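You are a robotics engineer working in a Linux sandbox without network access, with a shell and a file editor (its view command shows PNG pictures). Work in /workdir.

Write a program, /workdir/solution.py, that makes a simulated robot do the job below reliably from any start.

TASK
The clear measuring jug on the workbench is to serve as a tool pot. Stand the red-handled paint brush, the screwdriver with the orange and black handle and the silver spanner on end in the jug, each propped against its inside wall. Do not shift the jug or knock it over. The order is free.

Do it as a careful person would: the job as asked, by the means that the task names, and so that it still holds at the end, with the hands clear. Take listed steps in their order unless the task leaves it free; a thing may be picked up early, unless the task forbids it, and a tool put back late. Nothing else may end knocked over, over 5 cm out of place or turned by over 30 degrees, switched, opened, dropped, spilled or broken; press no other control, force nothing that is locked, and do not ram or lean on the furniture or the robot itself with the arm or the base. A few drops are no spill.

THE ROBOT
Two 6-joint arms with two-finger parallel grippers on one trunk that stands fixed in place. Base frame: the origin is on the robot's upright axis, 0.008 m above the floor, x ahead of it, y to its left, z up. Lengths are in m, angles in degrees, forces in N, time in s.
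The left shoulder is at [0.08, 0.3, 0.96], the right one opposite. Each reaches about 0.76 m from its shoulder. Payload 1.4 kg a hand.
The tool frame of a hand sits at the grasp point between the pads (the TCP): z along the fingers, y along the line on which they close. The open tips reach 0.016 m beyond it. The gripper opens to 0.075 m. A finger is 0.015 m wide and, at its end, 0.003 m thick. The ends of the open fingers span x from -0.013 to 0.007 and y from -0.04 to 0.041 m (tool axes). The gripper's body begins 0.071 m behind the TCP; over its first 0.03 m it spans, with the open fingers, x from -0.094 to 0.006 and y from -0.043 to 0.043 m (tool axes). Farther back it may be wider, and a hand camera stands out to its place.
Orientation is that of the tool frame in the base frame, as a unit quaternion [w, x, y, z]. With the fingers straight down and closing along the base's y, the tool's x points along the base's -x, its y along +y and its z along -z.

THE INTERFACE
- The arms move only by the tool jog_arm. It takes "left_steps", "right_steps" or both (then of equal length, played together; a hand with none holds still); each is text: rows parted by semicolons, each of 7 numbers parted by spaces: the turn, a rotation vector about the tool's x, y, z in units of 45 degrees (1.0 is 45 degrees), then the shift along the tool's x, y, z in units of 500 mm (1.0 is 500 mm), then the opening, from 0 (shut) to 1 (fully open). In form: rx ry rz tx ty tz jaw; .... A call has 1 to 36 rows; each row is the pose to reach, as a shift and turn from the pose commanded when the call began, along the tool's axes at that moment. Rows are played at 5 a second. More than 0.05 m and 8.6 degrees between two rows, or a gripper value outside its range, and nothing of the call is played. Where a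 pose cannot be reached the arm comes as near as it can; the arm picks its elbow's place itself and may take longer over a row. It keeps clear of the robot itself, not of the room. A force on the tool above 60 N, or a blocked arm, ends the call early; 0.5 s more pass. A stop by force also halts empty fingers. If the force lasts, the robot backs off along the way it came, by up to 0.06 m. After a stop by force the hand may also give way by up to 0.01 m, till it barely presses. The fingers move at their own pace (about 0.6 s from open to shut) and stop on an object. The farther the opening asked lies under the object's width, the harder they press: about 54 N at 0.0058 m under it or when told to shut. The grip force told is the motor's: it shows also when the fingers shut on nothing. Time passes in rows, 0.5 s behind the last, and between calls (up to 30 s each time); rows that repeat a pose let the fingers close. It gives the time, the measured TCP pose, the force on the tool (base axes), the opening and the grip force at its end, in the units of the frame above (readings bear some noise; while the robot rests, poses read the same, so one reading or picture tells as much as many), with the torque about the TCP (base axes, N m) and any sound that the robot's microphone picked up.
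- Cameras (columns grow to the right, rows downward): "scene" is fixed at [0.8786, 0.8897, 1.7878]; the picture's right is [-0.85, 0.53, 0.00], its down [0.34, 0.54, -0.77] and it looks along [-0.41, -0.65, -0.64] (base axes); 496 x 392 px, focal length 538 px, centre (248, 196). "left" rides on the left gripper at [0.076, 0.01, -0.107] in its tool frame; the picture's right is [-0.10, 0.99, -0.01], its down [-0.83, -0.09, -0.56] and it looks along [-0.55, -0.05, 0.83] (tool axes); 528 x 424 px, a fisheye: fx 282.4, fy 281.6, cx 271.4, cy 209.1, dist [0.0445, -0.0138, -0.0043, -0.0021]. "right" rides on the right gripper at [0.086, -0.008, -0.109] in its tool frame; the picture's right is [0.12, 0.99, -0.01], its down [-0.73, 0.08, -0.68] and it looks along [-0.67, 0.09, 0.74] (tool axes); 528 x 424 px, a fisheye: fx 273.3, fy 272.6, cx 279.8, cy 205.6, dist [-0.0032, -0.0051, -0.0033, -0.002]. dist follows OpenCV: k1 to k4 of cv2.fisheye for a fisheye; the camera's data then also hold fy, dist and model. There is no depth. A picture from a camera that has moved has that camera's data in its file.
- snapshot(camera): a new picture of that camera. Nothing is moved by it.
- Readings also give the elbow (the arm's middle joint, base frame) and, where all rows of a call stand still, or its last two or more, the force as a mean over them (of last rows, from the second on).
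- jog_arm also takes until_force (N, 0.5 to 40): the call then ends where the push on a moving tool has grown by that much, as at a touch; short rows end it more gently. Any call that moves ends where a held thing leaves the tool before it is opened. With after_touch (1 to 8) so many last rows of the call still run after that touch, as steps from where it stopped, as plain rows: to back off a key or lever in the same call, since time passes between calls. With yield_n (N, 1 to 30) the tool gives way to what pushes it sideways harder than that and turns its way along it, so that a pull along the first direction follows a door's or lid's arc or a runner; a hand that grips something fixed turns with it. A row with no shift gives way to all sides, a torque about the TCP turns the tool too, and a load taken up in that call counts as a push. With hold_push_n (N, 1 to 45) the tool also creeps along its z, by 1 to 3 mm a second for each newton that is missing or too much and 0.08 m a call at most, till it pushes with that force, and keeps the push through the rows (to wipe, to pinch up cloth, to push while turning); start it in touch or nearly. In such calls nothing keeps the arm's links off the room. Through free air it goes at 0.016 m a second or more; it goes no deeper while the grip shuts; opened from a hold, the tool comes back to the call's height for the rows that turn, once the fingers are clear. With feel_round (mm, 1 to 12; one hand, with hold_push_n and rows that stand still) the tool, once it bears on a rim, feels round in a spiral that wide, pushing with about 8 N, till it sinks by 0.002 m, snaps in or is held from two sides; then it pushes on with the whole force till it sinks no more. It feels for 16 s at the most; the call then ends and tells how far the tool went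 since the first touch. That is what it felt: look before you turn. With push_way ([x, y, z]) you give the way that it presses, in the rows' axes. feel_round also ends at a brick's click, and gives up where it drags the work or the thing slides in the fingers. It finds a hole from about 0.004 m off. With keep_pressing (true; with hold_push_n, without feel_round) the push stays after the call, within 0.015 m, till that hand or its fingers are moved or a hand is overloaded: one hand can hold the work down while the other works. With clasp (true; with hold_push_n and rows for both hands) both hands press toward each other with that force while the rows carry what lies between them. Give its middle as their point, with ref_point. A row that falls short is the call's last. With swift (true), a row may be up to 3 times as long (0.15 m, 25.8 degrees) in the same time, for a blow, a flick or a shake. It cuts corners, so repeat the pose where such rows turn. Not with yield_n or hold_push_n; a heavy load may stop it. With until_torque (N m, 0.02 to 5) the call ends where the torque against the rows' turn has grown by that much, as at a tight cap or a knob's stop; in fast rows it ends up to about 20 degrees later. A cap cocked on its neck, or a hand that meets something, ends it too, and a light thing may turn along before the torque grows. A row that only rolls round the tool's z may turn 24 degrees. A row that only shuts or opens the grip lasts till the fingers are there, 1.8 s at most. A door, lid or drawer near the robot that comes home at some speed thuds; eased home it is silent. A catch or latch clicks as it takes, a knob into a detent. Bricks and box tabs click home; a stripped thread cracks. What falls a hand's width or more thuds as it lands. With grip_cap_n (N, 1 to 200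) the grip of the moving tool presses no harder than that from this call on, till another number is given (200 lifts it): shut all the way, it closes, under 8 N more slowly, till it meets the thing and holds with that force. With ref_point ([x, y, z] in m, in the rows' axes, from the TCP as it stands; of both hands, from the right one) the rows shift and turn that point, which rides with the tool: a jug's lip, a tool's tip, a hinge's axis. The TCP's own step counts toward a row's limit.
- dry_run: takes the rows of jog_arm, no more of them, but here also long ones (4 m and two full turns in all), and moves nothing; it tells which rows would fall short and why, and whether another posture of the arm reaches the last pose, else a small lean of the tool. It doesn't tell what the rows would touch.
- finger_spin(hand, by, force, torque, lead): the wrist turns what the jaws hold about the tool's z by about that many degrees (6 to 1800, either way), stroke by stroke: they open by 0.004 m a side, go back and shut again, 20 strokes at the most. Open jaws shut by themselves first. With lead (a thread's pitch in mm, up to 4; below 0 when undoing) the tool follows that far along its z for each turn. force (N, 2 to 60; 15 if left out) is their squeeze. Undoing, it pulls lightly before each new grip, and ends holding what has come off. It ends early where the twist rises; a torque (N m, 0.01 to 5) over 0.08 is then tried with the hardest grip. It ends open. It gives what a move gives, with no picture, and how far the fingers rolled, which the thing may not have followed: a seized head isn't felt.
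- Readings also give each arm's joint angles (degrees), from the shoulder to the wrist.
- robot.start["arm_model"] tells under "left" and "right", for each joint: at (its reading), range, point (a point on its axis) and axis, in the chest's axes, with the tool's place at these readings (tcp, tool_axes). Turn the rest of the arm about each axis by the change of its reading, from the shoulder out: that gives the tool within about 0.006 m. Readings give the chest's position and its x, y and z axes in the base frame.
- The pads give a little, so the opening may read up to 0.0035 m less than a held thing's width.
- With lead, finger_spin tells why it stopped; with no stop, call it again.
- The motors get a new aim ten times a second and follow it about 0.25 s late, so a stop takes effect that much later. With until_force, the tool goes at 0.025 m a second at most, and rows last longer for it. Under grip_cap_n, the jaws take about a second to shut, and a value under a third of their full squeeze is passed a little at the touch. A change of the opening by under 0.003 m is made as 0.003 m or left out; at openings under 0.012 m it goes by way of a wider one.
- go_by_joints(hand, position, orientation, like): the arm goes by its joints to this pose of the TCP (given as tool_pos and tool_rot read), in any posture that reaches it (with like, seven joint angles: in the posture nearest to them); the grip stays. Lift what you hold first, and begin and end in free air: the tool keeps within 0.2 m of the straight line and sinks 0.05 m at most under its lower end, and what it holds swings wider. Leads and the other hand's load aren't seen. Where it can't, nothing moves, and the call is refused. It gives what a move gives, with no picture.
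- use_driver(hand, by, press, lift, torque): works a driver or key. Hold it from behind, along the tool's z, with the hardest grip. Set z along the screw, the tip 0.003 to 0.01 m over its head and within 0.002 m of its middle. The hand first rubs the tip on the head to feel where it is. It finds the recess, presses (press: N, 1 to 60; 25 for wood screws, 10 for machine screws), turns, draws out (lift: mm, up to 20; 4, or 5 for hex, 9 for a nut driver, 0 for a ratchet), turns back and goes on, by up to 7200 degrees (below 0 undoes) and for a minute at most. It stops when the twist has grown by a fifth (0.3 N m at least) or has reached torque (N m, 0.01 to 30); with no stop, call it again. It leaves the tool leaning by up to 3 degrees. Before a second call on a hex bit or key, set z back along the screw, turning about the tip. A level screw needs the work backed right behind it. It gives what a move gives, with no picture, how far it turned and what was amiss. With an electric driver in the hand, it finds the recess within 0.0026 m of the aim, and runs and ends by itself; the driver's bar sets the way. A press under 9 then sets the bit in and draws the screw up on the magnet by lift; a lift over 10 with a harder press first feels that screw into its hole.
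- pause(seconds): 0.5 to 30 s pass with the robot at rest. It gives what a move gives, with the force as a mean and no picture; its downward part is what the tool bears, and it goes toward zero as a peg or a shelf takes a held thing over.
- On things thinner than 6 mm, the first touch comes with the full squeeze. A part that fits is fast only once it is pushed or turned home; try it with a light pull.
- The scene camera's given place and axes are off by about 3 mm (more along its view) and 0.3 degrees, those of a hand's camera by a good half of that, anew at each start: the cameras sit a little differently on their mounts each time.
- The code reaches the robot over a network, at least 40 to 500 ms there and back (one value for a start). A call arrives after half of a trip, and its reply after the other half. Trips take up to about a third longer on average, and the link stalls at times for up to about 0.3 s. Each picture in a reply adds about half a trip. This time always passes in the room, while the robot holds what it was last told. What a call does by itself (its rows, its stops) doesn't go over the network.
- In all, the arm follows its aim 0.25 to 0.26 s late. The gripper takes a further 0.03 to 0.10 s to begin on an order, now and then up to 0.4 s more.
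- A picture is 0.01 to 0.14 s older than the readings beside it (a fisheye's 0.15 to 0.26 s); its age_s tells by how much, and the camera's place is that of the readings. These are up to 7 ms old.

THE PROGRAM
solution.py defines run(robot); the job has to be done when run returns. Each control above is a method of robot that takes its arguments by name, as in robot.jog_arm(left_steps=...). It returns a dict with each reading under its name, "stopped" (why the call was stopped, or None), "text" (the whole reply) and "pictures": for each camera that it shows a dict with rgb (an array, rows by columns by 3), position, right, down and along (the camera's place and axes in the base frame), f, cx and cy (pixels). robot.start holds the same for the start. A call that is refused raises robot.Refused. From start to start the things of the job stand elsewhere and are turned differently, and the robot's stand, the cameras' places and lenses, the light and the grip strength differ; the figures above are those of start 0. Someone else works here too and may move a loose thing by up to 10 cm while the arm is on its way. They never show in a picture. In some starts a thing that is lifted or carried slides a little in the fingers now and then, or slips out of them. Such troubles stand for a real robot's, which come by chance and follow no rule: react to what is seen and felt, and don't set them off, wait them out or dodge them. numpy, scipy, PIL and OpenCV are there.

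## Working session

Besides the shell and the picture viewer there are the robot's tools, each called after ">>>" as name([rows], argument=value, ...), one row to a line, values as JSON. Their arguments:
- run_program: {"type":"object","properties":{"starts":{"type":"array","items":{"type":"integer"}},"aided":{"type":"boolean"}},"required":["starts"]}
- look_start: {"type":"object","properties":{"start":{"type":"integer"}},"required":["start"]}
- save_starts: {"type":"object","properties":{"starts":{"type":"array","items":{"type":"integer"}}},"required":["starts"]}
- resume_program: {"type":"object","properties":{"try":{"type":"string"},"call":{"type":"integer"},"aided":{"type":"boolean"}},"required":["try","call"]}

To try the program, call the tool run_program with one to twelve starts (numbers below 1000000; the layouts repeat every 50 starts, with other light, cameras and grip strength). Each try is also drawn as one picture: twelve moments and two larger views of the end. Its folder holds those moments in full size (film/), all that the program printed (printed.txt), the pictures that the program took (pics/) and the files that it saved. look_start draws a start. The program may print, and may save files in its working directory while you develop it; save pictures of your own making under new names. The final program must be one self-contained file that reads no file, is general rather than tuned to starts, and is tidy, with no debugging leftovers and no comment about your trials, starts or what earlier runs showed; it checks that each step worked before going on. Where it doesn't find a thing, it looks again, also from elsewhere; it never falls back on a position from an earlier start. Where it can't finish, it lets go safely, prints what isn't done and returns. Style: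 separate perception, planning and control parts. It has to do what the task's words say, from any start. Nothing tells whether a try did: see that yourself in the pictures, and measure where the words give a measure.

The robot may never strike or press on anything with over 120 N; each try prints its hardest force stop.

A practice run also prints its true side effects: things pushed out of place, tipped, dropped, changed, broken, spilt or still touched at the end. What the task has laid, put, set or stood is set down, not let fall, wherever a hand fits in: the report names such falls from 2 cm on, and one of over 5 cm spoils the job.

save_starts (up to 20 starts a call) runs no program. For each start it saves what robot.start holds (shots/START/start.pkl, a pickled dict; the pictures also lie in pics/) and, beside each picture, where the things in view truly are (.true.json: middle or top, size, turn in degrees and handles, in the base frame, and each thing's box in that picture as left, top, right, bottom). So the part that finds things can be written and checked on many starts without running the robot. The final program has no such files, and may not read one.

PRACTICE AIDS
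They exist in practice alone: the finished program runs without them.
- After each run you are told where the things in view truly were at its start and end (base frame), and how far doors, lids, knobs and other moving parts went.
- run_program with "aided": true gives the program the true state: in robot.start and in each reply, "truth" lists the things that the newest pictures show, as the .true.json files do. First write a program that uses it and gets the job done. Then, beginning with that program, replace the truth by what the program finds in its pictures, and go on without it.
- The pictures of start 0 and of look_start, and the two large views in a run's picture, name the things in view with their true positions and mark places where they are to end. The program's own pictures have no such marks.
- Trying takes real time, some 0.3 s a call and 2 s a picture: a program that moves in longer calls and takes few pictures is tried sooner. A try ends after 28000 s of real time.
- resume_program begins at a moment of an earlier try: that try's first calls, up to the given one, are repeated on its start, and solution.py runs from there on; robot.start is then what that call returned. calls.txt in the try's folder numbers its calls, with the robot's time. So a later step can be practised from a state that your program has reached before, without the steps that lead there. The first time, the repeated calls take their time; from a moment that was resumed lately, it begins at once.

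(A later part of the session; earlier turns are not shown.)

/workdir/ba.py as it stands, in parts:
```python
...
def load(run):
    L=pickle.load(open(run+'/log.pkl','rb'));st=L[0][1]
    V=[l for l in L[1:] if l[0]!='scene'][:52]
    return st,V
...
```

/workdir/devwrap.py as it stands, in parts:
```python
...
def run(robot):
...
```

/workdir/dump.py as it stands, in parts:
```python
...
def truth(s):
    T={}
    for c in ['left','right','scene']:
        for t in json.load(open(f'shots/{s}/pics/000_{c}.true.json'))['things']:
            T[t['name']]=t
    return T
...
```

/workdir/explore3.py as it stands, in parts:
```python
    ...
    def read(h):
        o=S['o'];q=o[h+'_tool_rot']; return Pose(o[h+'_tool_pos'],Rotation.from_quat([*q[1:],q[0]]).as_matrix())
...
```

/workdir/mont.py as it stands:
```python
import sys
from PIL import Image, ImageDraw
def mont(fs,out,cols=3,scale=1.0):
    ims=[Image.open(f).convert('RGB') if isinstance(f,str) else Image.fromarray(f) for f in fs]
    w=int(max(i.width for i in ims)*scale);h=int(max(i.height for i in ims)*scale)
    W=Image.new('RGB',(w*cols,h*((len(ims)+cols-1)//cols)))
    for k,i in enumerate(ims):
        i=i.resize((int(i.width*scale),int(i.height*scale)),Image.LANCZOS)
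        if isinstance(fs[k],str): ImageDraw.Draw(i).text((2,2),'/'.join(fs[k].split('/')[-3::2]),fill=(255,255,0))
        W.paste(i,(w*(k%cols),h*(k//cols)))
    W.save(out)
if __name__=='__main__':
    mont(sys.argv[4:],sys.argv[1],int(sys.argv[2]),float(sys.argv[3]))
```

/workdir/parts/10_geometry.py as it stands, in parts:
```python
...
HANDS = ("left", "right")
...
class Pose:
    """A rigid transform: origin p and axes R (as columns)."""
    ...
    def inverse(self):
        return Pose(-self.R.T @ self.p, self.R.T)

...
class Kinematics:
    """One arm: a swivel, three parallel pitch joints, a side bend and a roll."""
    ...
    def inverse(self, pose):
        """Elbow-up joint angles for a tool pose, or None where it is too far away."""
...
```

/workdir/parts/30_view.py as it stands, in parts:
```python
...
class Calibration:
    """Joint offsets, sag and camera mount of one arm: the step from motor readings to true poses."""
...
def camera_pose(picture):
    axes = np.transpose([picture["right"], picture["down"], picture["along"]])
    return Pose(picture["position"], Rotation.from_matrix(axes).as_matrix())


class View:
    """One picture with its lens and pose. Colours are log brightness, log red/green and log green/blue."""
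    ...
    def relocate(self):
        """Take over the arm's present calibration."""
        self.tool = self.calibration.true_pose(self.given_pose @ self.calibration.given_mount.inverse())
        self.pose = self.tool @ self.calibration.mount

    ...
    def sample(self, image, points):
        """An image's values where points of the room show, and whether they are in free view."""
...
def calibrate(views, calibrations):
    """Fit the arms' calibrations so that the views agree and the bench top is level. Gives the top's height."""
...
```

>>> run_program(starts=[3,4,7,9,13,18,21,23,26,27,32,36], aided=true)

```text
start 3: the program ran to its end; ended at 24 s after 23 calls; force stops 0; side effects: none; picture: runs/006_start3/film.png
truly, at the start (base frame, m): paint brush middle [0.683, -0.218, 0.86], turned 93.0 degrees; measuring jug middle [0.641, 0.039, 0.924], turned -45.0 degrees; cross screwdriver middle [0.543, -0.182, 0.867], turned 43.0 degrees; spanner middle [0.559, 0.238, 0.855], turned -43.0 degrees; thick screw middle [0.724, 0.269, 0.855], turned -9.0 degrees; thick screw middle [0.763, 0.294, 0.855], turned -56.0 degrees; thick screw middle [0.811, 0.3, 0.855], turned -19.0 degrees; right workbench drawer middle [0.768, -0.194, 0.711], slid to 0.0 (shut 0.0, open 0.515); steel plate middle [0.805, -0.185, 0.855], turned -79.0 degrees; pine block middle [0.814, -0.404, 0.873], turned -93.0 degrees; middle workbench drawer middle [0.791, 0.269, 0.711], slid to 0.0 (shut 0.0, open 0.515)
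truly, at the end (base frame, m): paint brush middle [0.683, -0.218, 0.86], turned 93.0 degrees; measuring jug middle [0.641, 0.039, 0.924], turned -45.0 degrees; cross screwdriver middle [0.543, -0.182, 0.867], turned 43.0 degrees; spanner middle [0.559, 0.238, 0.855], turned -43.0 degrees; thick screw middle [0.724, 0.269, 0.855], turned -9.0 degrees
truly, parts that move: right workbench drawer slides from 0 (shut) to 515 (open) mm: 0 at the start, 0 to 0 on the way, 0 at the end; middle workbench drawer slides from 0 (shut) to 515 (open) mm: 0 at the start, 0 to 0 on the way, 0 at the end; driver chuck turns from 0 (shut) to 360 (open) degrees: 0 at the start, 0 to 0 on the way, 0 at the end; driver trigger slides from 0 (shut) to 7 (open) mm: -0 at the start, -0 to -0 on the way, -0 at the end; driver pack gauge button slides from 0 (shut) to 2 (open) mm: -0 at the start, -0 to -0 on the way, -0 at the end; right started screw slides from 0 (shut) to 22 (open) mm: 0 at the start, 0 to 0 on the way, 0 at the end

start 4: the program ran to its end; ended at 30 s after 23 calls; force stops 0; side effects: none; picture: runs/006_start4/film.png
truly, at the start (base frame, m): paint brush middle [0.473, -0.322, 0.872], turned -99.0 degrees; measuring jug middle [0.467, -0.014, 0.936], turned 49.0 degrees; cross screwdriver middle [0.383, -0.22, 0.879], turned 74.0 degrees; spanner middle [0.478, 0.22, 0.868], turned -59.0 degrees; thick screw middle [0.641, 0.256, 0.867], turned -72.0 degrees; thick screw middle [0.689, 0.296, 0.867], turned -93.0 degrees; thick screw middle [0.723, 0.221, 0.867], turned -3.0 degrees; right started screw middle [0.732, 0.4, 0.92], slid to 0.0 (shut 0.0, open 0.022); middle workbench drawer middle [0.697, 0.212, 0.724], slid to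 0.0 (shut 0.0, open 0.515); pine block middle [0.615, -0.478, 0.886], turned -135.0 degrees; middle started screw middle [0.74, 0.469, 0.92], slid to 0.0 (shut 0.0, open 0.022); driver chuck middle [0.761, 0.269, 1.054], turned to 0.0 degrees (shut 0.0, open 360.0); bench battery charger middle [0.758, 0.086, 0.889], turned -88.0 degrees; left started screw middle [0.747, 0.539, 0.92], slid to 0.0 (shut 0.0, open 0.022); driver trigger middle [0.824, 0.244, 1.01], slid to -0.0 (shut 0.0, open 0.007)
truly, at the end (base frame, m): paint brush middle [0.473, -0.322, 0.872], turned -99.0 degrees; measuring jug middle [0.467, -0.014, 0.936], turned 49.0 degrees; cross screwdriver middle [0.383, -0.22, 0.879], turned 74.0 degrees; spanner middle [0.478, 0.22, 0.868], turned -59.0 degrees; steel plate middle [0.637, -0.252, 0.868], turned -48.0 degrees; thick screw middle [0.641, 0.256, 0.867], turned -72.0 degrees; driver chuck middle [0.761, 0.269, 1.054], turned to 0.0 degrees (shut 0.0, open 360.0); thick screw middle [0.723, 0.221, 0.867], turned -3.0 degrees; sanding block middle [0.708, -0.025, 0.879], turned -6.0 degrees; thick screw middle [0.689, 0.296, 0.867], turned -93.0 degrees; bench charger plug middle [0.742, -0.137, 0.871], turned -85.0 degrees; bench battery charger middle [0.758, 0.086, 0.889], turned -88.0 degrees; pine block middle [0.615, -0.478, 0.886], turned -135.0 degrees
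truly, parts that move: right started screw slides from 0 (shut) to 22 (open) mm: 0 at the start, 0 to 0 on the way, 0 at the end; middle workbench drawer slides from 0 (shut) to 515 (open) mm: 0 at the start, 0 to 0 on the way, 0 at the end; middle started screw slides from 0 (shut) to 22 (open) mm: 0 at the start, 0 to 0 on the way, 0 at the end; driver chuck turns from 0 (shut) to 360 (open) degrees: 0 at the start, 0 to 0 on the way, 0 at the end; left started screw slides from 0 (shut) to 22 (open) mm: 0 at the start, 0 to 0 on the way, 0 at the end; driver trigger slides from 0 (shut) to 7 (open) mm: -0 at the start, -0 to -0 on the way, -0 at the end; right workbench drawer slides from 0 (shut) to 515 (open) mm: 0 at the start, 0 to 0 on the way, 0 at the end; driver pack gauge button slides from 0 (shut) to 2 (open) mm: -0 at the start, -0 to -0 on the way, -0 at the end

start 7: the program ran to its end; ended at 25 s after 23 calls; force stops 0; side effects: none; picture: runs/006_start7/film.png
truly, at the start (base frame, m): paint brush middle [0.483, -0.317, 0.865], turned 93.0 degrees; measuring jug middle [0.437, 0.022, 0.929], turned -70.0 degrees; cross screwdriver middle [0.34, -0.305, 0.872], turned -87.0 degrees; spanner middle [0.409, 0.232, 0.86], turned -106.0 degrees; thick screw middle [0.574, 0.32, 0.859], turned -44.0 degrees; thick screw middle [0.606, 0.246, 0.859], turned -19.0 degrees; thick screw middle [0.622, 0.31, 0.859], turned -78.0 degrees; middle workbench drawer middle [0.602, 0.277, 0.716], slid to 0.0 (shut 0.0, open 0.515); right started screw middle [0.619, 0.467, 0.913], slid to 0.0 (shut 0.0, open 0.022); bench battery charger middle [0.674, 0.157, 0.881], turned -82.0 degrees; middle started screw middle [0.619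, 0.537, 0.913], slid to 0.0 (shut 0.0, open 0.022); pine block middle [0.594, -0.415, 0.878], turned -112.0 degrees; sanding block middle [0.628, 0.037, 0.871], turned 9.0 degrees; driver chuck middle [0.726, 0.366, 1.046], turned to 0.0 degrees (shut 0.0, open 360.0); left started screw middle [0.619, 0.607, 0.913], slid to 0.0 (shut 0.0, open 0.022); driver battery pack middle [0.782, 0.3, 0.876], turned 41.0 degrees
truly, at the end (base frame, m): paint brush middle [0.483, -0.317, 0.865], turned 93.0 degrees; measuring jug middle [0.437, 0.022, 0.929], turned -70.0 degrees; cross screwdriver middle [0.34, -0.305, 0.872], turned -87.0 degrees; spanner middle [0.409, 0.232, 0.86], turned -106.0 degrees; steel plate middle [0.593, -0.155, 0.86], turned -93.0 degrees; thick screw middle [0.606, 0.246, 0.859], turned -19.0 degrees; sanding block middle [0.628, 0.037, 0.871], turned 9.0 degrees; thick screw middle [0.574, 0.32, 0.859], turned -44.0 degrees; bench battery charger middle [0.674, 0.157, 0.881], turned -82.0 degrees; bench charger plug middle [0.659, -0.039, 0.863], turned -90.0 degrees; thick screw middle [0.622, 0.31, 0.859], turned -78.0 degrees; pine block middle [0.594, -0.415, 0.878], turned -112.0 degrees; driver chuck middle [0.726, 0.366, 1.046], turned to 0.0 degrees (shut 0.0, open 360.0); sponge middle [0.75, -0.114, 0.873]; driver trigger middle [0.77, 0.314, 1.002], slid to -0.0 (shut 0.0, open 0.007); right started screw middle [0.619, 0.467, 0.913], slid to 0.0 (shut 0.0, open 0.022)
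truly, parts that move: middle workbench drawer slides from 0 (shut) to 515 (open) mm: 0 at the start, 0 to 0 on the way, 0 at the end; right started screw slides from 0 (shut) to 22 (open) mm: 0 at the start, 0 to 0 on the way, 0 at the end; middle started screw slides from 0 (shut) to 22 (open) mm: 0 at the start, 0 to 0 on the way, 0 at the end; driver chuck turns from 0 (shut) to 360 (open) degrees: 0 at the start, 0 to 0 on the way, 0 at the end; left started screw slides from 0 (shut) to 22 (open) mm: 0 at the start, 0 to 0 on the way, 0 at the end; driver trigger slides from 0 (shut) to 7 (open) mm: -0 at the start, -0 to -0 on the way, -0 at the end; driver pack gauge button slides from 0 (shut) to 2 (open) mm: -0 at the start, -0 to -0 on the way, -0 at the end

start 9: the program ran to its end; ended at 21 s after 23 calls; force stops 0; side effects: none; picture: runs/006_start9/film.png
truly, at the start (base frame, m): paint brush middle [0.488, -0.234, 0.872], turned 79.0 degrees; measuring jug middle [0.498, 0.01, 0.936], turned 70.0 degrees; cross screwdriver middle [0.336, -0.186, 0.879], turned -98.0 degrees; spanner middle [0.477, 0.245, 0.867], turned 16.0 degrees; pine block middle [0.567, -0.385, 0.885], turned -112.0 degrees; thick screw middle [0.611, 0.262, 0.866], turned 30.0 degrees; thick screw middle [0.605, 0.32, 0.866], turned -133.0 degrees; steel plate middle [0.607, -0.207, 0.867], turned -108.0 degrees; thick screw middle [0.692, 0.273, 0.866], turned -46.0 degrees; right started screw middle [0.677, 0.458, 0.92], slid to 0.0 (shut 0.0, open 0.022); bench battery charger middle [0.705, 0.144, 0.888], turned -87.0 degrees; wire brush middle [0.74, -0.338, 0.883], turned -91.0 degrees; bench charger plug middle [0.66, -0.06, 0.87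], turned -90.0 degrees; middle started screw middle [0.683, 0.527, 0.92], slid to 0.0 (shut 0.0, open 0.022); sanding block middle [0.657, 0.033, 0.878], turned -5.0 degrees; driver chuck middle [0.737, 0.343, 1.053], turned to 0.0 degrees (shut 0.0, open 360.0)
truly, at the end (base frame, m): paint brush middle [0.488, -0.234, 0.872], turned 79.0 degrees; measuring jug middle [0.498, 0.01, 0.936], turned 70.0 degrees; cross screwdriver middle [0.336, -0.186, 0.879], turned -98.0 degrees; spanner middle [0.477, 0.245, 0.867], turned 16.0 degrees; steel plate middle [0.607, -0.207, 0.867], turned -108.0 degrees; thick screw middle [0.611, 0.262, 0.866], turned 30.0 degrees; bench charger plug middle [0.66, -0.06, 0.87], turned -90.0 degrees; pine block middle [0.567, -0.385, 0.885], turned -112.0 degrees; sanding block middle [0.657, 0.033, 0.878], turned -5.0 degrees; thick screw middle [0.605, 0.32, 0.866], turned -133.0 degrees; bench battery charger middle [0.705, 0.144, 0.888], turned -87.0 degrees; thick screw middle [0.692, 0.273, 0.866], turned -46.0 degrees; driver chuck middle [0.737, 0.343, 1.053], turned to 0.0 degrees (shut 0.0, open 360.0); sponge middle [0.768, -0.124, 0.88]; driver trigger middle [0.786, 0.297, 1.009], slid to -0.0 (shut 0.0, open 0.007); cordless driver middle [0.803, 0.282, 0.993], turned 47.0 degrees
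truly, parts that move: right started screw slides from 0 (shut) to 22 (open) mm: 0 at the start, 0 to 0 on the way, 0 at the end; middle started screw slides from 0 (shut) to 22 (open) mm: 0 at the start, 0 to 0 on the way, 0 at the end; driver chuck turns from 0 (shut) to 360 (open) degrees: 0 at the start, 0 to 0 on the way, 0 at the end; driver trigger slides from 0 (shut) to 7 (open) mm: -0 at the start, -0 to -0 on the way, -0 at the end; right workbench drawer slides from 0 (shut) to 515 (open) mm: 0 at the start, 0 to 0 on the way, 0 at the end; left started screw slides from 0 (shut) to 22 (open) mm: 0 at the start, 0 to 0 on the way, 0 at the end; driver pack gauge button slides from 0 (shut) to 2 (open) mm: -0 at the start, -0 to -0 on the way, -0 at the end

start 13: the program ran to its end; ended at 26 s after 23 calls; force stops 0; side effects: none; picture: runs/006_start13/film.png
truly, at the start (base frame, m): paint brush middle [0.573, -0.227, 0.862], turned 103.0 degrees; measuring jug middle [0.471, 0.058, 0.926], turned -18.0 degrees; cross screwdriver middle [0.428, -0.26, 0.869], turned -102.0 degrees; spanner middle [0.448, 0.329, 0.857], turned -73.0 degrees; thick screw middle [0.575, 0.364, 0.857], turned 9.0 degrees; thick screw middle [0.579, 0.415, 0.857], turned -82.0 degrees; thick screw middle [0.635, 0.401, 0.857], turned 54.0 degrees; middle workbench drawer middle [0.616, 0.358, 0.714], slid to 0.0 (shut 0.0, open 0.515); pine block middle [0.705, -0.299, 0.876], turned -99.0 degrees; bench battery charger middle [0.702, 0.247, 0.879], turned -76.0 degrees; right started screw middle [0.611, 0.548, 0.91], slid to 0.0 (shut 0.0, open 0.022); sanding block middle [0.677, 0.129, 0.869], turned 7.0 degrees; steel plate middle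 [0.685, -0.117, 0.858], turned -95.0 degrees; right workbench drawer middle [0.667, -0.103, 0.714], slid to 0.0 (shut 0.0, open 0.515); middle started screw middle [0.603, 0.618, 0.91], slid to 0.0 (shut 0.0, open 0.022); driver chuck middle [0.733, 0.377, 1.044], turned to 0.0 degrees (shut 0.0, open 360.0)
truly, at the end (base frame, m): paint brush middle [0.573, -0.227, 0.862], turned 103.0 degrees; measuring jug middle [0.471, 0.058, 0.926], turned -18.0 degrees; cross screwdriver middle [0.428, -0.26, 0.869], turned -102.0 degrees; spanner middle [0.448, 0.329, 0.857], turned -73.0 degrees; sanding block middle [0.677, 0.129, 0.869], turned 7.0 degrees; thick screw middle [0.575, 0.364, 0.857], turned 9.0 degrees; steel plate middle [0.685, -0.117, 0.858], turned -95.0 degrees; bench charger plug middle [0.678, 0.048, 0.861], turned -65.0 degrees; bench battery charger middle [0.702, 0.247, 0.879], turned -76.0 degrees; thick screw middle [0.579, 0.415, 0.857], turned -82.0 degrees; pine block middle [0.705, -0.299, 0.876], turned -99.0 degrees; driver chuck middle [0.733, 0.377, 1.044], turned to 0.0 degrees (shut 0.0, open 360.0); thick screw middle [0.635, 0.401, 0.857], turned 54.0 degrees
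truly, parts that move: middle workbench drawer slides from 0 (shut) to 515 (open) mm: 0 at the start, 0 to 0 on the way, 0 at the end; right started screw slides from 0 (shut) to 22 (open) mm: 0 at the start, 0 to 0 on the way, 0 at the end; right workbench drawer slides from 0 (shut) to 515 (open) mm: 0 at the start, 0 to 0 on the way, 0 at the end; middle started screw slides from 0 (shut) to 22 (open) mm: 0 at the start, 0 to 0 on the way, 0 at the end; driver chuck turns from 0 (shut) to 360 (open) degrees: 0 at the start, 0 to 0 on the way, 0 at the end; driver trigger slides from 0 (shut) to 7 (open) mm: -0 at the start, -0 to -0 on the way, -0 at the end; driver pack gauge button slides from 0 (shut) to 2 (open) mm: -0 at the start, -0 to -0 on the way, -0 at the end

start 18: the program ran to its end; ended at 33 s after 23 calls; force stops 0; side effects: none; picture: runs/006_start18/film.png
truly, at the start (base frame, m): paint brush middle [0.529, -0.141, 0.862], turned 73.0 degrees; measuring jug middle [0.519, 0.047, 0.926], turned 0.0 degrees; cross screwdriver middle [0.402, -0.272, 0.869], turned -81.0 degrees; spanner middle [0.507, 0.202, 0.857], turned -42.0 degrees; thick screw middle [0.604, 0.279, 0.857], turned 74.0 degrees; thick screw middle [0.616, 0.391, 0.857], turned -100.0 degrees; thick screw middle [0.664, 0.302, 0.857], turned -27.0 degrees; middle workbench drawer middle [0.654, 0.297, 0.714], slid to 0.0 (shut 0.0, open 0.515); right started screw middle [0.67, 0.487, 0.91], slid to 0.0 (shut 0.0, open 0.022); pine block middle [0.641, -0.404, 0.876], turned -88.0 degrees; bench battery charger middle [0.727, 0.178, 0.879], turned -82.0 degrees; driver chuck middle [0.722, 0.28, 1.044], turned to 0.0 degrees (shut 0.0, open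 360.0); middle started screw middle [0.67, 0.557, 0.91], slid to 0.0 (shut 0.0, open 0.022); sanding block middle [0.69, 0.062, 0.869], turned 0.0 degrees; steel plate middle [0.666, -0.187, 0.858], turned -146.0 degrees; driver trigger middle [0.785, 0.305, 1.0], slid to -0.0 (shut 0.0, open 0.007)
truly, at the end (base frame, m): paint brush middle [0.529, -0.141, 0.862], turned 73.0 degrees; measuring jug middle [0.519, 0.047, 0.926], turned 0.0 degrees; cross screwdriver middle [0.402, -0.272, 0.869], turned -81.0 degrees; spanner middle [0.507, 0.202, 0.857], turned -42.0 degrees; thick screw middle [0.604, 0.279, 0.857], turned 74.0 degrees; steel plate middle [0.666, -0.187, 0.858], turned -146.0 degrees; driver chuck middle [0.722, 0.28, 1.044], turned to 0.0 degrees (shut 0.0, open 360.0); sanding block middle [0.69, 0.062, 0.869], turned 0.0 degrees; thick screw middle [0.664, 0.302, 0.857], turned -27.0 degrees; bench charger plug middle [0.681, 0.001, 0.861], turned -101.0 degrees; bench battery charger middle [0.727, 0.178, 0.879], turned -82.0 degrees; thick screw middle [0.616, 0.391, 0.857], turned -100.0 degrees; pine block middle [0.641, -0.404, 0.876], turned -88.0 degrees; driver trigger middle [0.785, 0.305, 1.0], slid to -0.0 (shut 0.0, open 0.007)
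truly, parts that move: middle workbench drawer slides from 0 (shut) to 515 (open) mm: 0 at the start, 0 to 0 on the way, 0 at the end; right started screw slides from 0 (shut) to 22 (open) mm: 0 at the start, 0 to 0 on the way, 0 at the end; driver chuck turns from 0 (shut) to 360 (open) degrees: 0 at the start, 0 to 0 on the way, 0 at the end; middle started screw slides from 0 (shut) to 22 (open) mm: 0 at the start, 0 to 0 on the way, 0 at the end; driver trigger slides from 0 (shut) to 7 (open) mm: -0 at the start, -0 to -0 on the way, -0 at the end; driver pack gauge button slides from 0 (shut) to 2 (open) mm: -0 at the start, -0 to -0 on the way, -0 at the end; left started screw slides from 0 (shut) to 22 (open) mm: 0 at the start, 0 to 0 on the way, 0 at the end

start 21: the program ran to its end; ended at 20 s after 23 calls; force stops 0; side effects: none; picture: runs/006_start21/film.png
truly, at the start (base frame, m): paint brush middle [0.664, -0.179, 0.864], turned -82.0 degrees; measuring jug middle [0.536, 0.122, 0.928], turned -122.0 degrees; cross screwdriver middle [0.537, -0.232, 0.871], turned -42.0 degrees; spanner middle [0.656, 0.284, 0.86], turned -78.0 degrees; thick screw middle [0.681, 0.399, 0.859], turned 3.0 degrees; thick screw middle [0.698, 0.463, 0.859], turned -33.0 degrees; middle workbench drawer middle [0.729, 0.383, 0.716], slid to 0.0 (shut 0.0, open 0.515); pine block middle [0.779, -0.318, 0.878], turned -82.0 degrees; sanding block middle [0.774, 0.15, 0.871], turned 2.0 degrees; bench battery charger middle [0.807, 0.267, 0.881], turned -80.0 degrees; steel plate middle [0.757, -0.059, 0.86], turned -64.0 degrees; right started screw middle [0.737, 0.574, 0.913], slid to 0.0 (shut 0.0, open 0.022); bench charger plug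 middle [0.783, 0.091, 0.863], turned -88.0 degrees; driver chuck middle [0.777, 0.456, 1.046], turned to 0.0 degrees (shut 0.0, open 360.0); right workbench drawer middle [0.748, -0.08, 0.716], slid to 0.0 (shut 0.0, open 0.515)
truly, at the end (base frame, m): paint brush middle [0.664, -0.179, 0.864], turned -82.0 degrees; measuring jug middle [0.536, 0.122, 0.928], turned -122.0 degrees; cross screwdriver middle [0.537, -0.232, 0.871], turned -42.0 degrees; spanner middle [0.656, 0.284, 0.86], turned -78.0 degrees; thick screw middle [0.681, 0.399, 0.859], turned 3.0 degrees; sanding block middle [0.774, 0.15, 0.871], turned 2.0 degrees; steel plate middle [0.757, -0.059, 0.86], turned -64.0 degrees
truly, parts that move: middle workbench drawer slides from 0 (shut) to 515 (open) mm: 0 at the start, 0 to 0 on the way, 0 at the end; right started screw slides from 0 (shut) to 22 (open) mm: 0 at the start, 0 to 0 on the way, 0 at the end; driver chuck turns from 0 (shut) to 360 (open) degrees: 0 at the start, 0 to 0 on the way, 0 at the end; right workbench drawer slides from 0 (shut) to 515 (open) mm: 0 at the start, 0 to 0 on the way, 0 at the end; driver trigger slides from 0 (shut) to 7 (open) mm: -0 at the start, -0 to -0 on the way, -0 at the end; middle started screw slides from 0 (shut) to 22 (open) mm: 0 at the start, 0 to 0 on the way, 0 at the end; driver pack gauge button slides from 0 (shut) to 2 (open) mm: -0 at the start, -0 to -0 on the way, -0 at the end

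start 23: the program ran to its end; ended at 21 s after 23 calls; force stops 0; side effects: none; picture: runs/006_start23/film.png
truly, at the start (base frame, m): paint brush middle [0.523, -0.364, 0.876], turned 115.0 degrees; measuring jug middle [0.566, -0.034, 0.94], turned -91.0 degrees; cross screwdriver middle [0.462, -0.202, 0.883], turned -8.0 degrees; spanner middle [0.512, 0.162, 0.872], turned -156.0 degrees; thick screw middle [0.64, 0.236, 0.871], turned -37.0 degrees; thick screw middle [0.72, 0.246, 0.871], turned -27.0 degrees; thick screw middle [0.708, 0.157, 0.871], turned 36.0 degrees; middle workbench drawer middle [0.698, 0.184, 0.728], slid to 0.0 (shut 0.0, open 0.515); pine block middle [0.651, -0.513, 0.89], turned -100.0 degrees; driver chuck middle [0.753, 0.237, 1.058], turned to 0.0 degrees (shut 0.0, open 360.0); left started screw middle [0.75, 0.51, 0.924], slid to 0.0 (shut 0.0, open 0.022); bench battery charger middle [0.757, 0.057, 0.893], turned -88.0 degrees; driver trigger middle [0.818, 0.219, 1.014], slid to -0.0 (shut 0.0, open 0.007); driver battery pack middle [0.836, 0.214, 0.888], turned 75.0 degrees
truly, at the end (base frame, m): paint brush middle [0.523, -0.364, 0.876], turned 115.0 degrees; measuring jug middle [0.566, -0.034, 0.94], turned -91.0 degrees; cross screwdriver middle [0.462, -0.202, 0.883], turned -8.0 degrees; spanner middle [0.512, 0.162, 0.872], turned -156.0 degrees; thick screw middle [0.64, 0.236, 0.871], turned -37.0 degrees; steel plate middle [0.649, -0.258, 0.872], turned -144.0 degrees; driver chuck middle [0.753, 0.237, 1.058], turned to 0.0 degrees (shut 0.0, open 360.0); thick screw middle [0.708, 0.157, 0.871], turned 36.0 degrees; sanding block middle [0.707, -0.054, 0.883],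 turned -6.0 degrees; thick screw middle [0.72, 0.246, 0.871], turned -27.0 degrees; bench battery charger middle [0.757, 0.057, 0.893], turned -88.0 degrees; bench charger plug middle [0.778, -0.121, 0.875], turned -74.0 degrees
truly, parts that move: middle workbench drawer slides from 0 (shut) to 515 (open) mm: 0 at the start, 0 to 0 on the way, 0 at the end; driver chuck turns from 0 (shut) to 360 (open) degrees: 0 at the start, 0 to 0 on the way, 0 at the end; left started screw slides from 0 (shut) to 22 (open) mm: 0 at the start, 0 to 0 on the way, 0 at the end; driver trigger slides from 0 (shut) to 7 (open) mm: -0 at the start, -0 to -0 on the way, -0 at the end; right workbench drawer slides from 0 (shut) to 515 (open) mm: -0 at the start, -0 to -0 on the way, -0 at the end; driver pack gauge button slides from 0 (shut) to 2 (open) mm: -0 at the start, -0 to -0 on the way, -0 at the end; right started screw slides from 0 (shut) to 22 (open) mm: 0 at the start, 0 to 0 on the way, 0 at the end; middle started screw slides from 0 (shut) to 22 (open) mm: 0 at the start, 0 to 0 on the way, 0 at the end

start 26: the program ran to its end; ended at 20 s after 23 calls; force stops 0; side effects: none; picture: runs/006_start26/film.png
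truly, at the start (base frame, m): paint brush middle [0.608, -0.123, 0.859], turned 86.0 degrees; measuring jug middle [0.5, 0.135, 0.923], turned -89.0 degrees; cross screwdriver middle [0.465, -0.171, 0.866], turned -77.0 degrees; spanner middle [0.51, 0.448, 0.854], turned -31.0 degrees; thick screw middle [0.581, 0.464, 0.853], turned -22.0 degrees; sanding block middle [0.652, 0.222, 0.865], turned -10.0 degrees; thick screw middle [0.692, 0.412, 0.853], turned 19.0 degrees; pine block middle [0.717, -0.241, 0.872], turned -105.0 degrees; bench battery charger middle [0.723, 0.336, 0.875], turned -76.0 degrees; middle workbench drawer middle [0.638, 0.447, 0.71], slid to 0.0 (shut 0.0, open 0.515); thick screw middle [0.654, 0.512, 0.853], turned -47.0 degrees; bench charger plug middle [0.713, 0.134, 0.857], turned -82.0 degrees; driver chuck middle [0.73, 0.477, 1.04], turned to 0.0 degrees (shut 0.0, open 360.0); right started screw middle [0.634, 0.638, 0.907], slid to 0.0 (shut 0.0, open 0.022); steel plate middle [0.725, -0.033, 0.854], turned -86.0 degrees; right workbench drawer middle [0.687, -0.013, 0.71], slid to 0.0 (shut 0.0, open 0.515)
truly, at the end (base frame, m): paint brush middle [0.608, -0.123, 0.859], turned 86.0 degrees; measuring jug middle [0.5, 0.135, 0.923], turned -89.0 degrees; cross screwdriver middle [0.465, -0.171, 0.866], turned -77.0 degrees; spanner middle [0.51, 0.448, 0.854], turned -31.0 degrees; sanding block middle [0.652, 0.222, 0.865], turned -10.0 degrees; bench charger plug middle [0.713, 0.134, 0.857], turned -82.0 degrees; pine block middle [0.717, -0.241, 0.872], turned -105.0 degrees; steel plate middle [0.725, -0.033, 0.854], turned -86.0 degrees; thick screw middle [0.581, 0.464, 0.853], turned -22.0 degrees;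 bench battery charger middle [0.723, 0.336, 0.875], turned -76.0 degrees
truly, parts that move: middle workbench drawer slides from 0 (shut) to 515 (open) mm: 0 at the start, 0 to 0 on the way, 0 at the end; driver chuck turns from 0 (shut) to 360 (open) degrees: 0 at the start, 0 to 0 on the way, 0 at the end; right started screw slides from 0 (shut) to 22 (open) mm: 0 at the start, 0 to 0 on the way, 0 at the end; right workbench drawer slides from 0 (shut) to 515 (open) mm: 0 at the start, 0 to 0 on the way, 0 at the end; driver trigger slides from 0 (shut) to 7 (open) mm: -0 at the start, -0 to -0 on the way, -0 at the end; middle started screw slides from 0 (shut) to 22 (open) mm: 0 at the start, 0 to 0 on the way, 0 at the end; driver pack gauge button slides from 0 (shut) to 2 (open) mm: -0 at the start, -0 to -0 on the way, -0 at the end

start 27: the program ran to its end; ended at 25 s after 23 calls; force stops 0; side effects: none; picture: runs/006_start27/film.png
truly, at the start (base frame, m): paint brush middle [0.639, -0.272, 0.862], turned 83.0 degrees; measuring jug middle [0.624, 0.001, 0.926], turned 176.0 degrees; cross screwdriver middle [0.551, -0.187, 0.869], turned 57.0 degrees; spanner middle [0.639, 0.23, 0.857], turned -113.0 degrees; thick screw middle [0.747, 0.365, 0.857], turned -26.0 degrees; pine block middle [0.742, -0.384, 0.875], turned -103.0 degrees; thick screw middle [0.747, 0.208, 0.857], turned 25.0 degrees; right workbench drawer middle [0.732, -0.186, 0.713], slid to 0.0 (shut 0.0, open 0.515); steel plate middle [0.775, -0.156, 0.857], turned -106.0 degrees; middle workbench drawer middle [0.781, 0.275, 0.713], slid to 0.0 (shut 0.0, open 0.515); thick screw middle [0.829, 0.281, 0.857], turned -50.0 degrees
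truly, at the end (base frame, m): paint brush middle [0.639, -0.272, 0.862], turned 83.0 degrees; measuring jug middle [0.624, 0.001, 0.926], turned 176.0 degrees; cross screwdriver middle [0.551, -0.187, 0.869], turned 57.0 degrees; spanner middle [0.639, 0.23, 0.857], turned -113.0 degrees; thick screw middle [0.747, 0.208, 0.857], turned 25.0 degrees; steel plate middle [0.775, -0.156, 0.857], turned -106.0 degrees
truly, parts that move: right workbench drawer slides from 0 (shut) to 515 (open) mm: 0 at the start, 0 to 0 on the way, 0 at the end; middle workbench drawer slides from 0 (shut) to 515 (open) mm: 0 at the start, 0 to 0 on the way, 0 at the end; driver chuck turns from 0 (shut) to 360 (open) degrees: 0 at the start, 0 to 0 on the way, 0 at the end; driver trigger slides from 0 (shut) to 7 (open) mm: -0 at the start, -0 to -0 on the way, -0 at the end; right started screw slides from 0 (shut) to 22 (open) mm: 0 at the start, 0 to 0 on the way, 0 at the end

start 32: the program ran to its end; ended at 31 s after 23 calls; force stops 0; side effects: none; picture: runs/006_start32/film.png
truly, at the start (base frame, m): paint brush middle [0.512, -0.212, 0.877], turned -62.0 degrees; measuring jug middle [0.428, 0.017, 0.941], turned -157.0 degrees; cross screwdriver middle [0.405, -0.269, 0.884], turned -60.0 degrees; spanner middle [0.41, 0.203, 0.872], turned -170.0 degrees; thick screw middle [0.525, 0.293, 0.871], turned -47.0 degrees; steel plate middle [0.647, -0.18, 0.872], turned -79.0 degrees; pine block middle [0.66, -0.388, 0.89], turned -122.0 degrees; right workbench drawer middle [0.627, -0.19, 0.728], slid to 0.0 (shut 0.0, open 0.515); thick screw middle [0.534, 0.237, 0.871], turned -24.0 degrees; thick screw middle [0.607, 0.341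, 0.871], turned -83.0 degrees; bench charger plug middle [0.625, -0.004, 0.875], turned -92.0 degrees; driver chuck middle [0.664, 0.318, 1.058], turned to 0.0 degrees (shut 0.0, open 360.0)
truly, at the end (base frame, m): paint brush middle [0.512, -0.212, 0.877], turned -62.0 degrees; measuring jug middle [0.428, 0.017, 0.941], turned -157.0 degrees; cross screwdriver middle [0.405, -0.269, 0.884], turned -60.0 degrees; spanner middle [0.41, 0.203, 0.872], turned -170.0 degrees; thick screw middle [0.534, 0.237, 0.871], turned -24.0 degrees; thick screw middle [0.525, 0.293, 0.871], turned -47.0 degrees; driver chuck middle [0.664, 0.318, 1.058], turned to 0.0 degrees (shut 0.0, open 360.0); sanding block middle [0.624, 0.045, 0.883], turned -4.0 degrees; steel plate middle [0.647, -0.18, 0.872], turned -79.0 degrees; bench battery charger middle [0.669, 0.159, 0.893], turned -77.0 degrees; bench charger plug middle [0.625, -0.004, 0.875], turned -92.0 degrees; thick screw middle [0.607, 0.341, 0.871], turned -83.0 degrees; driver trigger middle [0.732, 0.326, 1.014], slid to -0.0 (shut 0.0, open 0.007); right started screw middle [0.584, 0.463, 0.925], slid to 0.0 (shut 0.0, open 0.022); pine block middle [0.66, -0.388, 0.89], turned -122.0 degrees; cordless driver middle [0.754, 0.328, 0.998], turned 96.0 degrees
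truly, parts that move: right workbench drawer slides from 0 (shut) to 515 (open) mm: 0 at the start, 0 to 0 on the way, 0 at the end; driver chuck turns from 0 (shut) to 360 (open) degrees: 0 at the start, 0 to 0 on the way, 0 at the end; driver trigger slides from 0 (shut) to 7 (open) mm: -0 at the start, -0 to -0 on the way, -0 at the end; middle workbench drawer slides from 0 (shut) to 515 (open) mm: 0 at the start, 0 to 0 on the way, 0 at the end; right started screw slides from 0 (shut) to 22 (open) mm: 0 at the start, 0 to 0 on the way, 0 at the end; middle started screw slides from 0 (shut) to 22 (open) mm: 0 at the start, 0 to 0 on the way, 0 at the end; left started screw slides from 0 (shut) to 22 (open) mm: 0 at the start, 0 to 0 on the way, 0 at the end; driver pack gauge button slides from 0 (shut) to 2 (open) mm: -0 at the start, -0 to -0 on the way, -0 at the end

start 36: the program ran to its end; ended at 23 s after 23 calls; force stops 0; side effects: none; picture: runs/006_start36/film.png
truly, at the start (base frame, m): paint brush middle [0.56, -0.399, 0.861], turned 112.0 degrees; measuring jug middle [0.535, -0.124, 0.925], turned -139.0 degrees; cross screwdriver middle [0.402, -0.405, 0.868], turned -93.0 degrees; spanner middle [0.583, 0.127, 0.856], turned -74.0 degrees; thick screw middle [0.651, 0.296, 0.856], turned -97.0 degrees; thick screw middle [0.633, 0.206, 0.856], turned 77.0 degrees; right started screw middle [0.713, 0.366, 0.909], slid to 0.0 (shut 0.0, open 0.022); thick screw middle [0.701, 0.177, 0.856], turned -33.0 degrees; middle workbench drawer middle [0.688, 0.177, 0.713], slid to 0.0 (shut 0.0, open 0.515); left started screw middle [0.721, 0.505, 0.909], slid to 0.0 (shut 0.0, open 0.022); driver chuck middle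 [0.765, 0.243, 1.043], turned to 0.0 degrees (shut 0.0, open 360.0); bench battery charger middle [0.755, 0.053, 0.878], turned -85.0 degrees; driver trigger middle [0.817, 0.199, 0.999], slid to -0.0 (shut 0.0, open 0.007)
truly, at the end (base frame, m): paint brush middle [0.56, -0.399, 0.861], turned 112.0 degrees; measuring jug middle [0.535, -0.124, 0.925], turned -139.0 degrees; cross screwdriver middle [0.402, -0.405, 0.868], turned -93.0 degrees; spanner middle [0.583, 0.127, 0.856], turned -74.0 degrees; thick screw middle [0.633, 0.206, 0.856], turned 77.0 degrees; sanding block middle [0.692, -0.069, 0.868], turned 13.0 degrees; thick screw middle [0.651, 0.296, 0.856], turned -97.0 degrees; steel plate middle [0.659, -0.302, 0.857], turned -52.0 degrees; thick screw middle [0.701, 0.177, 0.856], turned -33.0 degrees; driver chuck middle [0.765, 0.243, 1.043], turned to 0.0 degrees (shut 0.0, open 360.0); bench charger plug middle [0.731, -0.141, 0.86], turned -93.0 degrees; right started screw middle [0.713, 0.366, 0.909], slid to 0.0 (shut 0.0, open 0.022); bench battery charger middle [0.755, 0.053, 0.878], turned -85.0 degrees; driver trigger middle [0.817, 0.199, 0.999], slid to -0.0 (shut 0.0, open 0.007)
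truly, parts that move: right started screw slides from 0 (shut) to 22 (open) mm: 0 at the start, 0 to 0 on the way, 0 at the end; middle workbench drawer slides from 0 (shut) to 515 (open) mm: 0 at the start, 0 to 0 on the way, 0 at the end; left started screw slides from 0 (shut) to 22 (open) mm: 0 at the start, 0 to 0 on the way, 0 at the end; driver chuck turns from 0 (shut) to 360 (open) degrees: 0 at the start, 0 to 0 on the way, 0 at the end; driver trigger slides from 0 (shut) to 7 (open) mm: -0 at the start, -0 to -0 on the way, -0 at the end; right workbench drawer slides from 0 (shut) to 515 (open) mm: 0 at the start, 0 to 0 on the way, 0 at the end; driver pack gauge button slides from 0 (shut) to 2 (open) mm: -0 at the start, -0 to -0 on the way, -0 at the end; middle started screw slides from 0 (shut) to 22 (open) mm: 0 at the start, 0 to 0 on the way, 0 at the end
```

```bash
cd /workdir; cat > off.py <<'E'
# offline helpers: load recorded surveys (runs/006_start*) as calibrated views
import glob,pickle,os,sys,time,types
_m=types.ModuleType('sol');sys.modules['sol']=_m
_src=''.join(open(f).read() for f in sorted(glob.glob('/workdir/parts/*.py')));open('/tmp/sol.py','w').write(_src)
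exec(compile(_src,'/tmp/sol.py','exec'),_m.__dict__)
_m.note=lambda *a:None;_m.keep=lambda *a:None
globals().update({k:v for k,v in _m.__dict__.items() if not k.startswith('__')});sol=_m
from mont import mont
np.set_printoptions(precision=3,suppress=True,linewidth=170)
SURVEYS=sorted(glob.glob('runs/006_*'),key=lambda r:int(r.split('start')[1]))
def cals(st):
    chest=Pose(st['chest position'],np.transpose(st['chest axes']));C={}
    for h in HANDS:
        k=Kinematics(st['arm_model'][h],chest);q=st[h+'_tool_rot']
        C[h]=Calibration(k,Pose(st[h+'_tool_pos'],Rotation.from_quat([*q[1:],q[0]]).as_matrix()).inverse()@camera_pose(st['pictures'][h]))
    return C
def survey(run,redo=False,n=14):
    L=pickle.load(open(run+'/log.pkl','rb'));st=L[0][2];C=cals(st);V=[];last=st;T={};S=None
    for i,(name,kw,o) in enumerate(L):
        for t in o.get('truth',[]): T.setdefault(t['name'],t)
        if name=='snapshot':
            c=kw['camera']
            if c=='scene': S=View(o['pictures'][c])
            else: V.append(View(o['pictures'][c],C[c],last[c+'_grip_width']));V[-1].hand=c;V[-1].call=i
        elif 'time' in o: last=o
    if not T:
        from dump import truth
        s=int(run.split('start')[1])%50
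        if s<40: T=truth(s)
    f=run+'/cal.pkl'
    if redo or not os.path.exists(f):
        z=calibrate(V[:n],list(C.values()));pickle.dump((z,[c.values for c in C.values()]),open(f,'wb'))
    z,vals=pickle.load(open(f,'rb'))
    for c,v in zip(C.values(),vals): c.values=v
    for v in V: v.relocate()
    return types.SimpleNamespace(V=V,C=C,z=z,T=T,S=S,L=L,run=run)
E
cat > t_cal.py <<'E'
from off import *
ims=[]
for r in SURVEYS:
    t=time.time();s=survey(r,True)
    print(r,'dz %.1f'%(1000*(s.z-s.T['measuring jug']['foot_top_z'][0])),*[c.values.round(1) for c in s.C.values()],'%.1f'%(time.time()-t))
    X,Y=np.meshgrid(np.arange(.9,.25,-.002),np.arange(.62,-.62,-.002),indexing='ij');P=np.dstack([X,Y,X*0+s.z])
    A=[]
    for v in s.V:
        a,ok=v.sample(v.rgb.astype(np.float32),P);d=P-v.pose.p;ok&=np.linalg.norm(d,axis=2)<2.2*abs(d[...,2]);a[~ok]=np.nan;A.append(a)
    ims.append(np.nan_to_num(np.nanmedian(A,0)).astype(np.uint8))
mont(ims,'pics/a.png',3)
E
python3 -W ignore t_cal.py
```

```text
runs/006_start3 dz -0.9 [-1.3 -1.4 -0.6 -0.8 -2.2  0.8  0.1  0.   0.   1.2 -0.3 -1.7 -0.1] [ 0.9 -0.2 -1.6 -1.4  2.1 -4.4 -0.1 -0.  -0.  -1.1  0.8  1.2 -0.8] 9.6
runs/006_start4 dz -0.0 [-0.6 -0.6 -0.6  2.   1.1 -0.2  0.  -0.2  0.  -1.  -0.1 -0.6 -0.5] [ 0.5 -1.1 -1.2  0.7  0.1 -1.5  0.   0.1  0.   3.  -0.5 -2.4  0.2] 11.0
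runs/006_start7 dz 8.8 [ 0.4 -1.3 -1.7  0.9 -2.2  1.2  0.  -0.1  0.   1.  -0.7 -1.9  0.1] [-0.9 -0.7 -1.3  3.2  1.3  1.6  0.  -0.   0.  -0.7 -0.7  0.7 -0.4] 7.5
runs/006_start9 dz 5.5 [ 2.5 -0.6 -1.9 -1.5  2.2 -0.8  0.1 -0.   0.   1.9 -0.2  0.8 -0.2] [-1.7 -0.6 -1.   2.9  0.9  6.   0.   0.1  0.1  1.8 -1.2 -2.  -0.6] 8.5
runs/006_start13 dz 2.8 [ 1.3 -0.7 -1.2 -0.7  0.6 -0.9  0.  -0.1  0.  -1.5 -1.1  0.8 -0.8] [-1.1 -1.1 -0.8  1.8  0.  -2.6  0.1  0.1  0.   1.8 -1.6 -1.1 -0.4] 10.0
runs/006_start18 dz -1.0 [ 0.6 -0.8 -0.6  1.9  2.7 -0.5 -0.  -0.1 -0.  -0.5  0.6  0.3 -0.6] [ 0.3 -0.9  0.2  0.9  0.5 -0.9  0.  -0.   0.  -0.7 -0.3 -0.6 -0.8] 8.7
runs/006_start21 dz -3.3 [-0.8 -0.8 -0.5  2.1  1.1 -0.8  0.   0.1  0.1  1.9 -1.9 -1.  -0.4] [ 1.4 -0.3 -1.1 -0.9  0.8 -0.6  0.1  0.   0.  -0.2 -1.2 -0.  -0.4] 8.2
runs/006_start23 dz 1.5 [ 0.5 -0.2 -2.4 -3.9 -3.7 -1.3  0.  -0.   0.  -0.3 -0.1  0.1 -0.3] [-1.5 -1.  -1.   0.3  0.5 -0.8  0.1  0.1  0.   0.5 -0.3 -0.  -0.4] 8.6
runs/006_start26 dz 6.8 [-0.3 -1.3 -1.1  0.6 -1.9  2.   0.   0.   0.1  0.6 -2.  -0.7 -0.3] [-0.4 -1.1 -1.5  1.8  0.3 -2.5 -0.   0.1  0.1  0.4 -1.8 -1.1 -0.2] 9.3
runs/006_start27 dz -0.4 [ 0.6 -1.1 -0.4  3.7  1.  -2.5  0.2  0.1  0.   2.  -1.  -1.4 -0. ] [-0.2 -0.6 -0.   4.5 -0.2 -1.  -0.   0.1  0.   0.7 -0.5 -1.  -0.4] 8.9
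runs/006_start32 dz 4.3 [-0.9 -0.3 -1.   3.4  0.9 -1.4  0.1 -0.  -0.  -1.2  0.7  1.  -0.9] [ 1.7 -1.  -0.8 -0.4  1.5 -1.9 -0.1  0.   0.  -0.2 -1.3  0.3 -0.5] 10.2
runs/006_start36 dz 5.0 [ 0.5 -0.8 -2.  -1.7  1.6  0.9  0.1 -0.1 -0.  -0.8 -0.  -0.3 -0.5] [-0.7 -1.  -1.8 -1.9 -1.7 -0.7  0.   0.1 -0.   2.  -0.1 -0.  -0.3] 8.4
```

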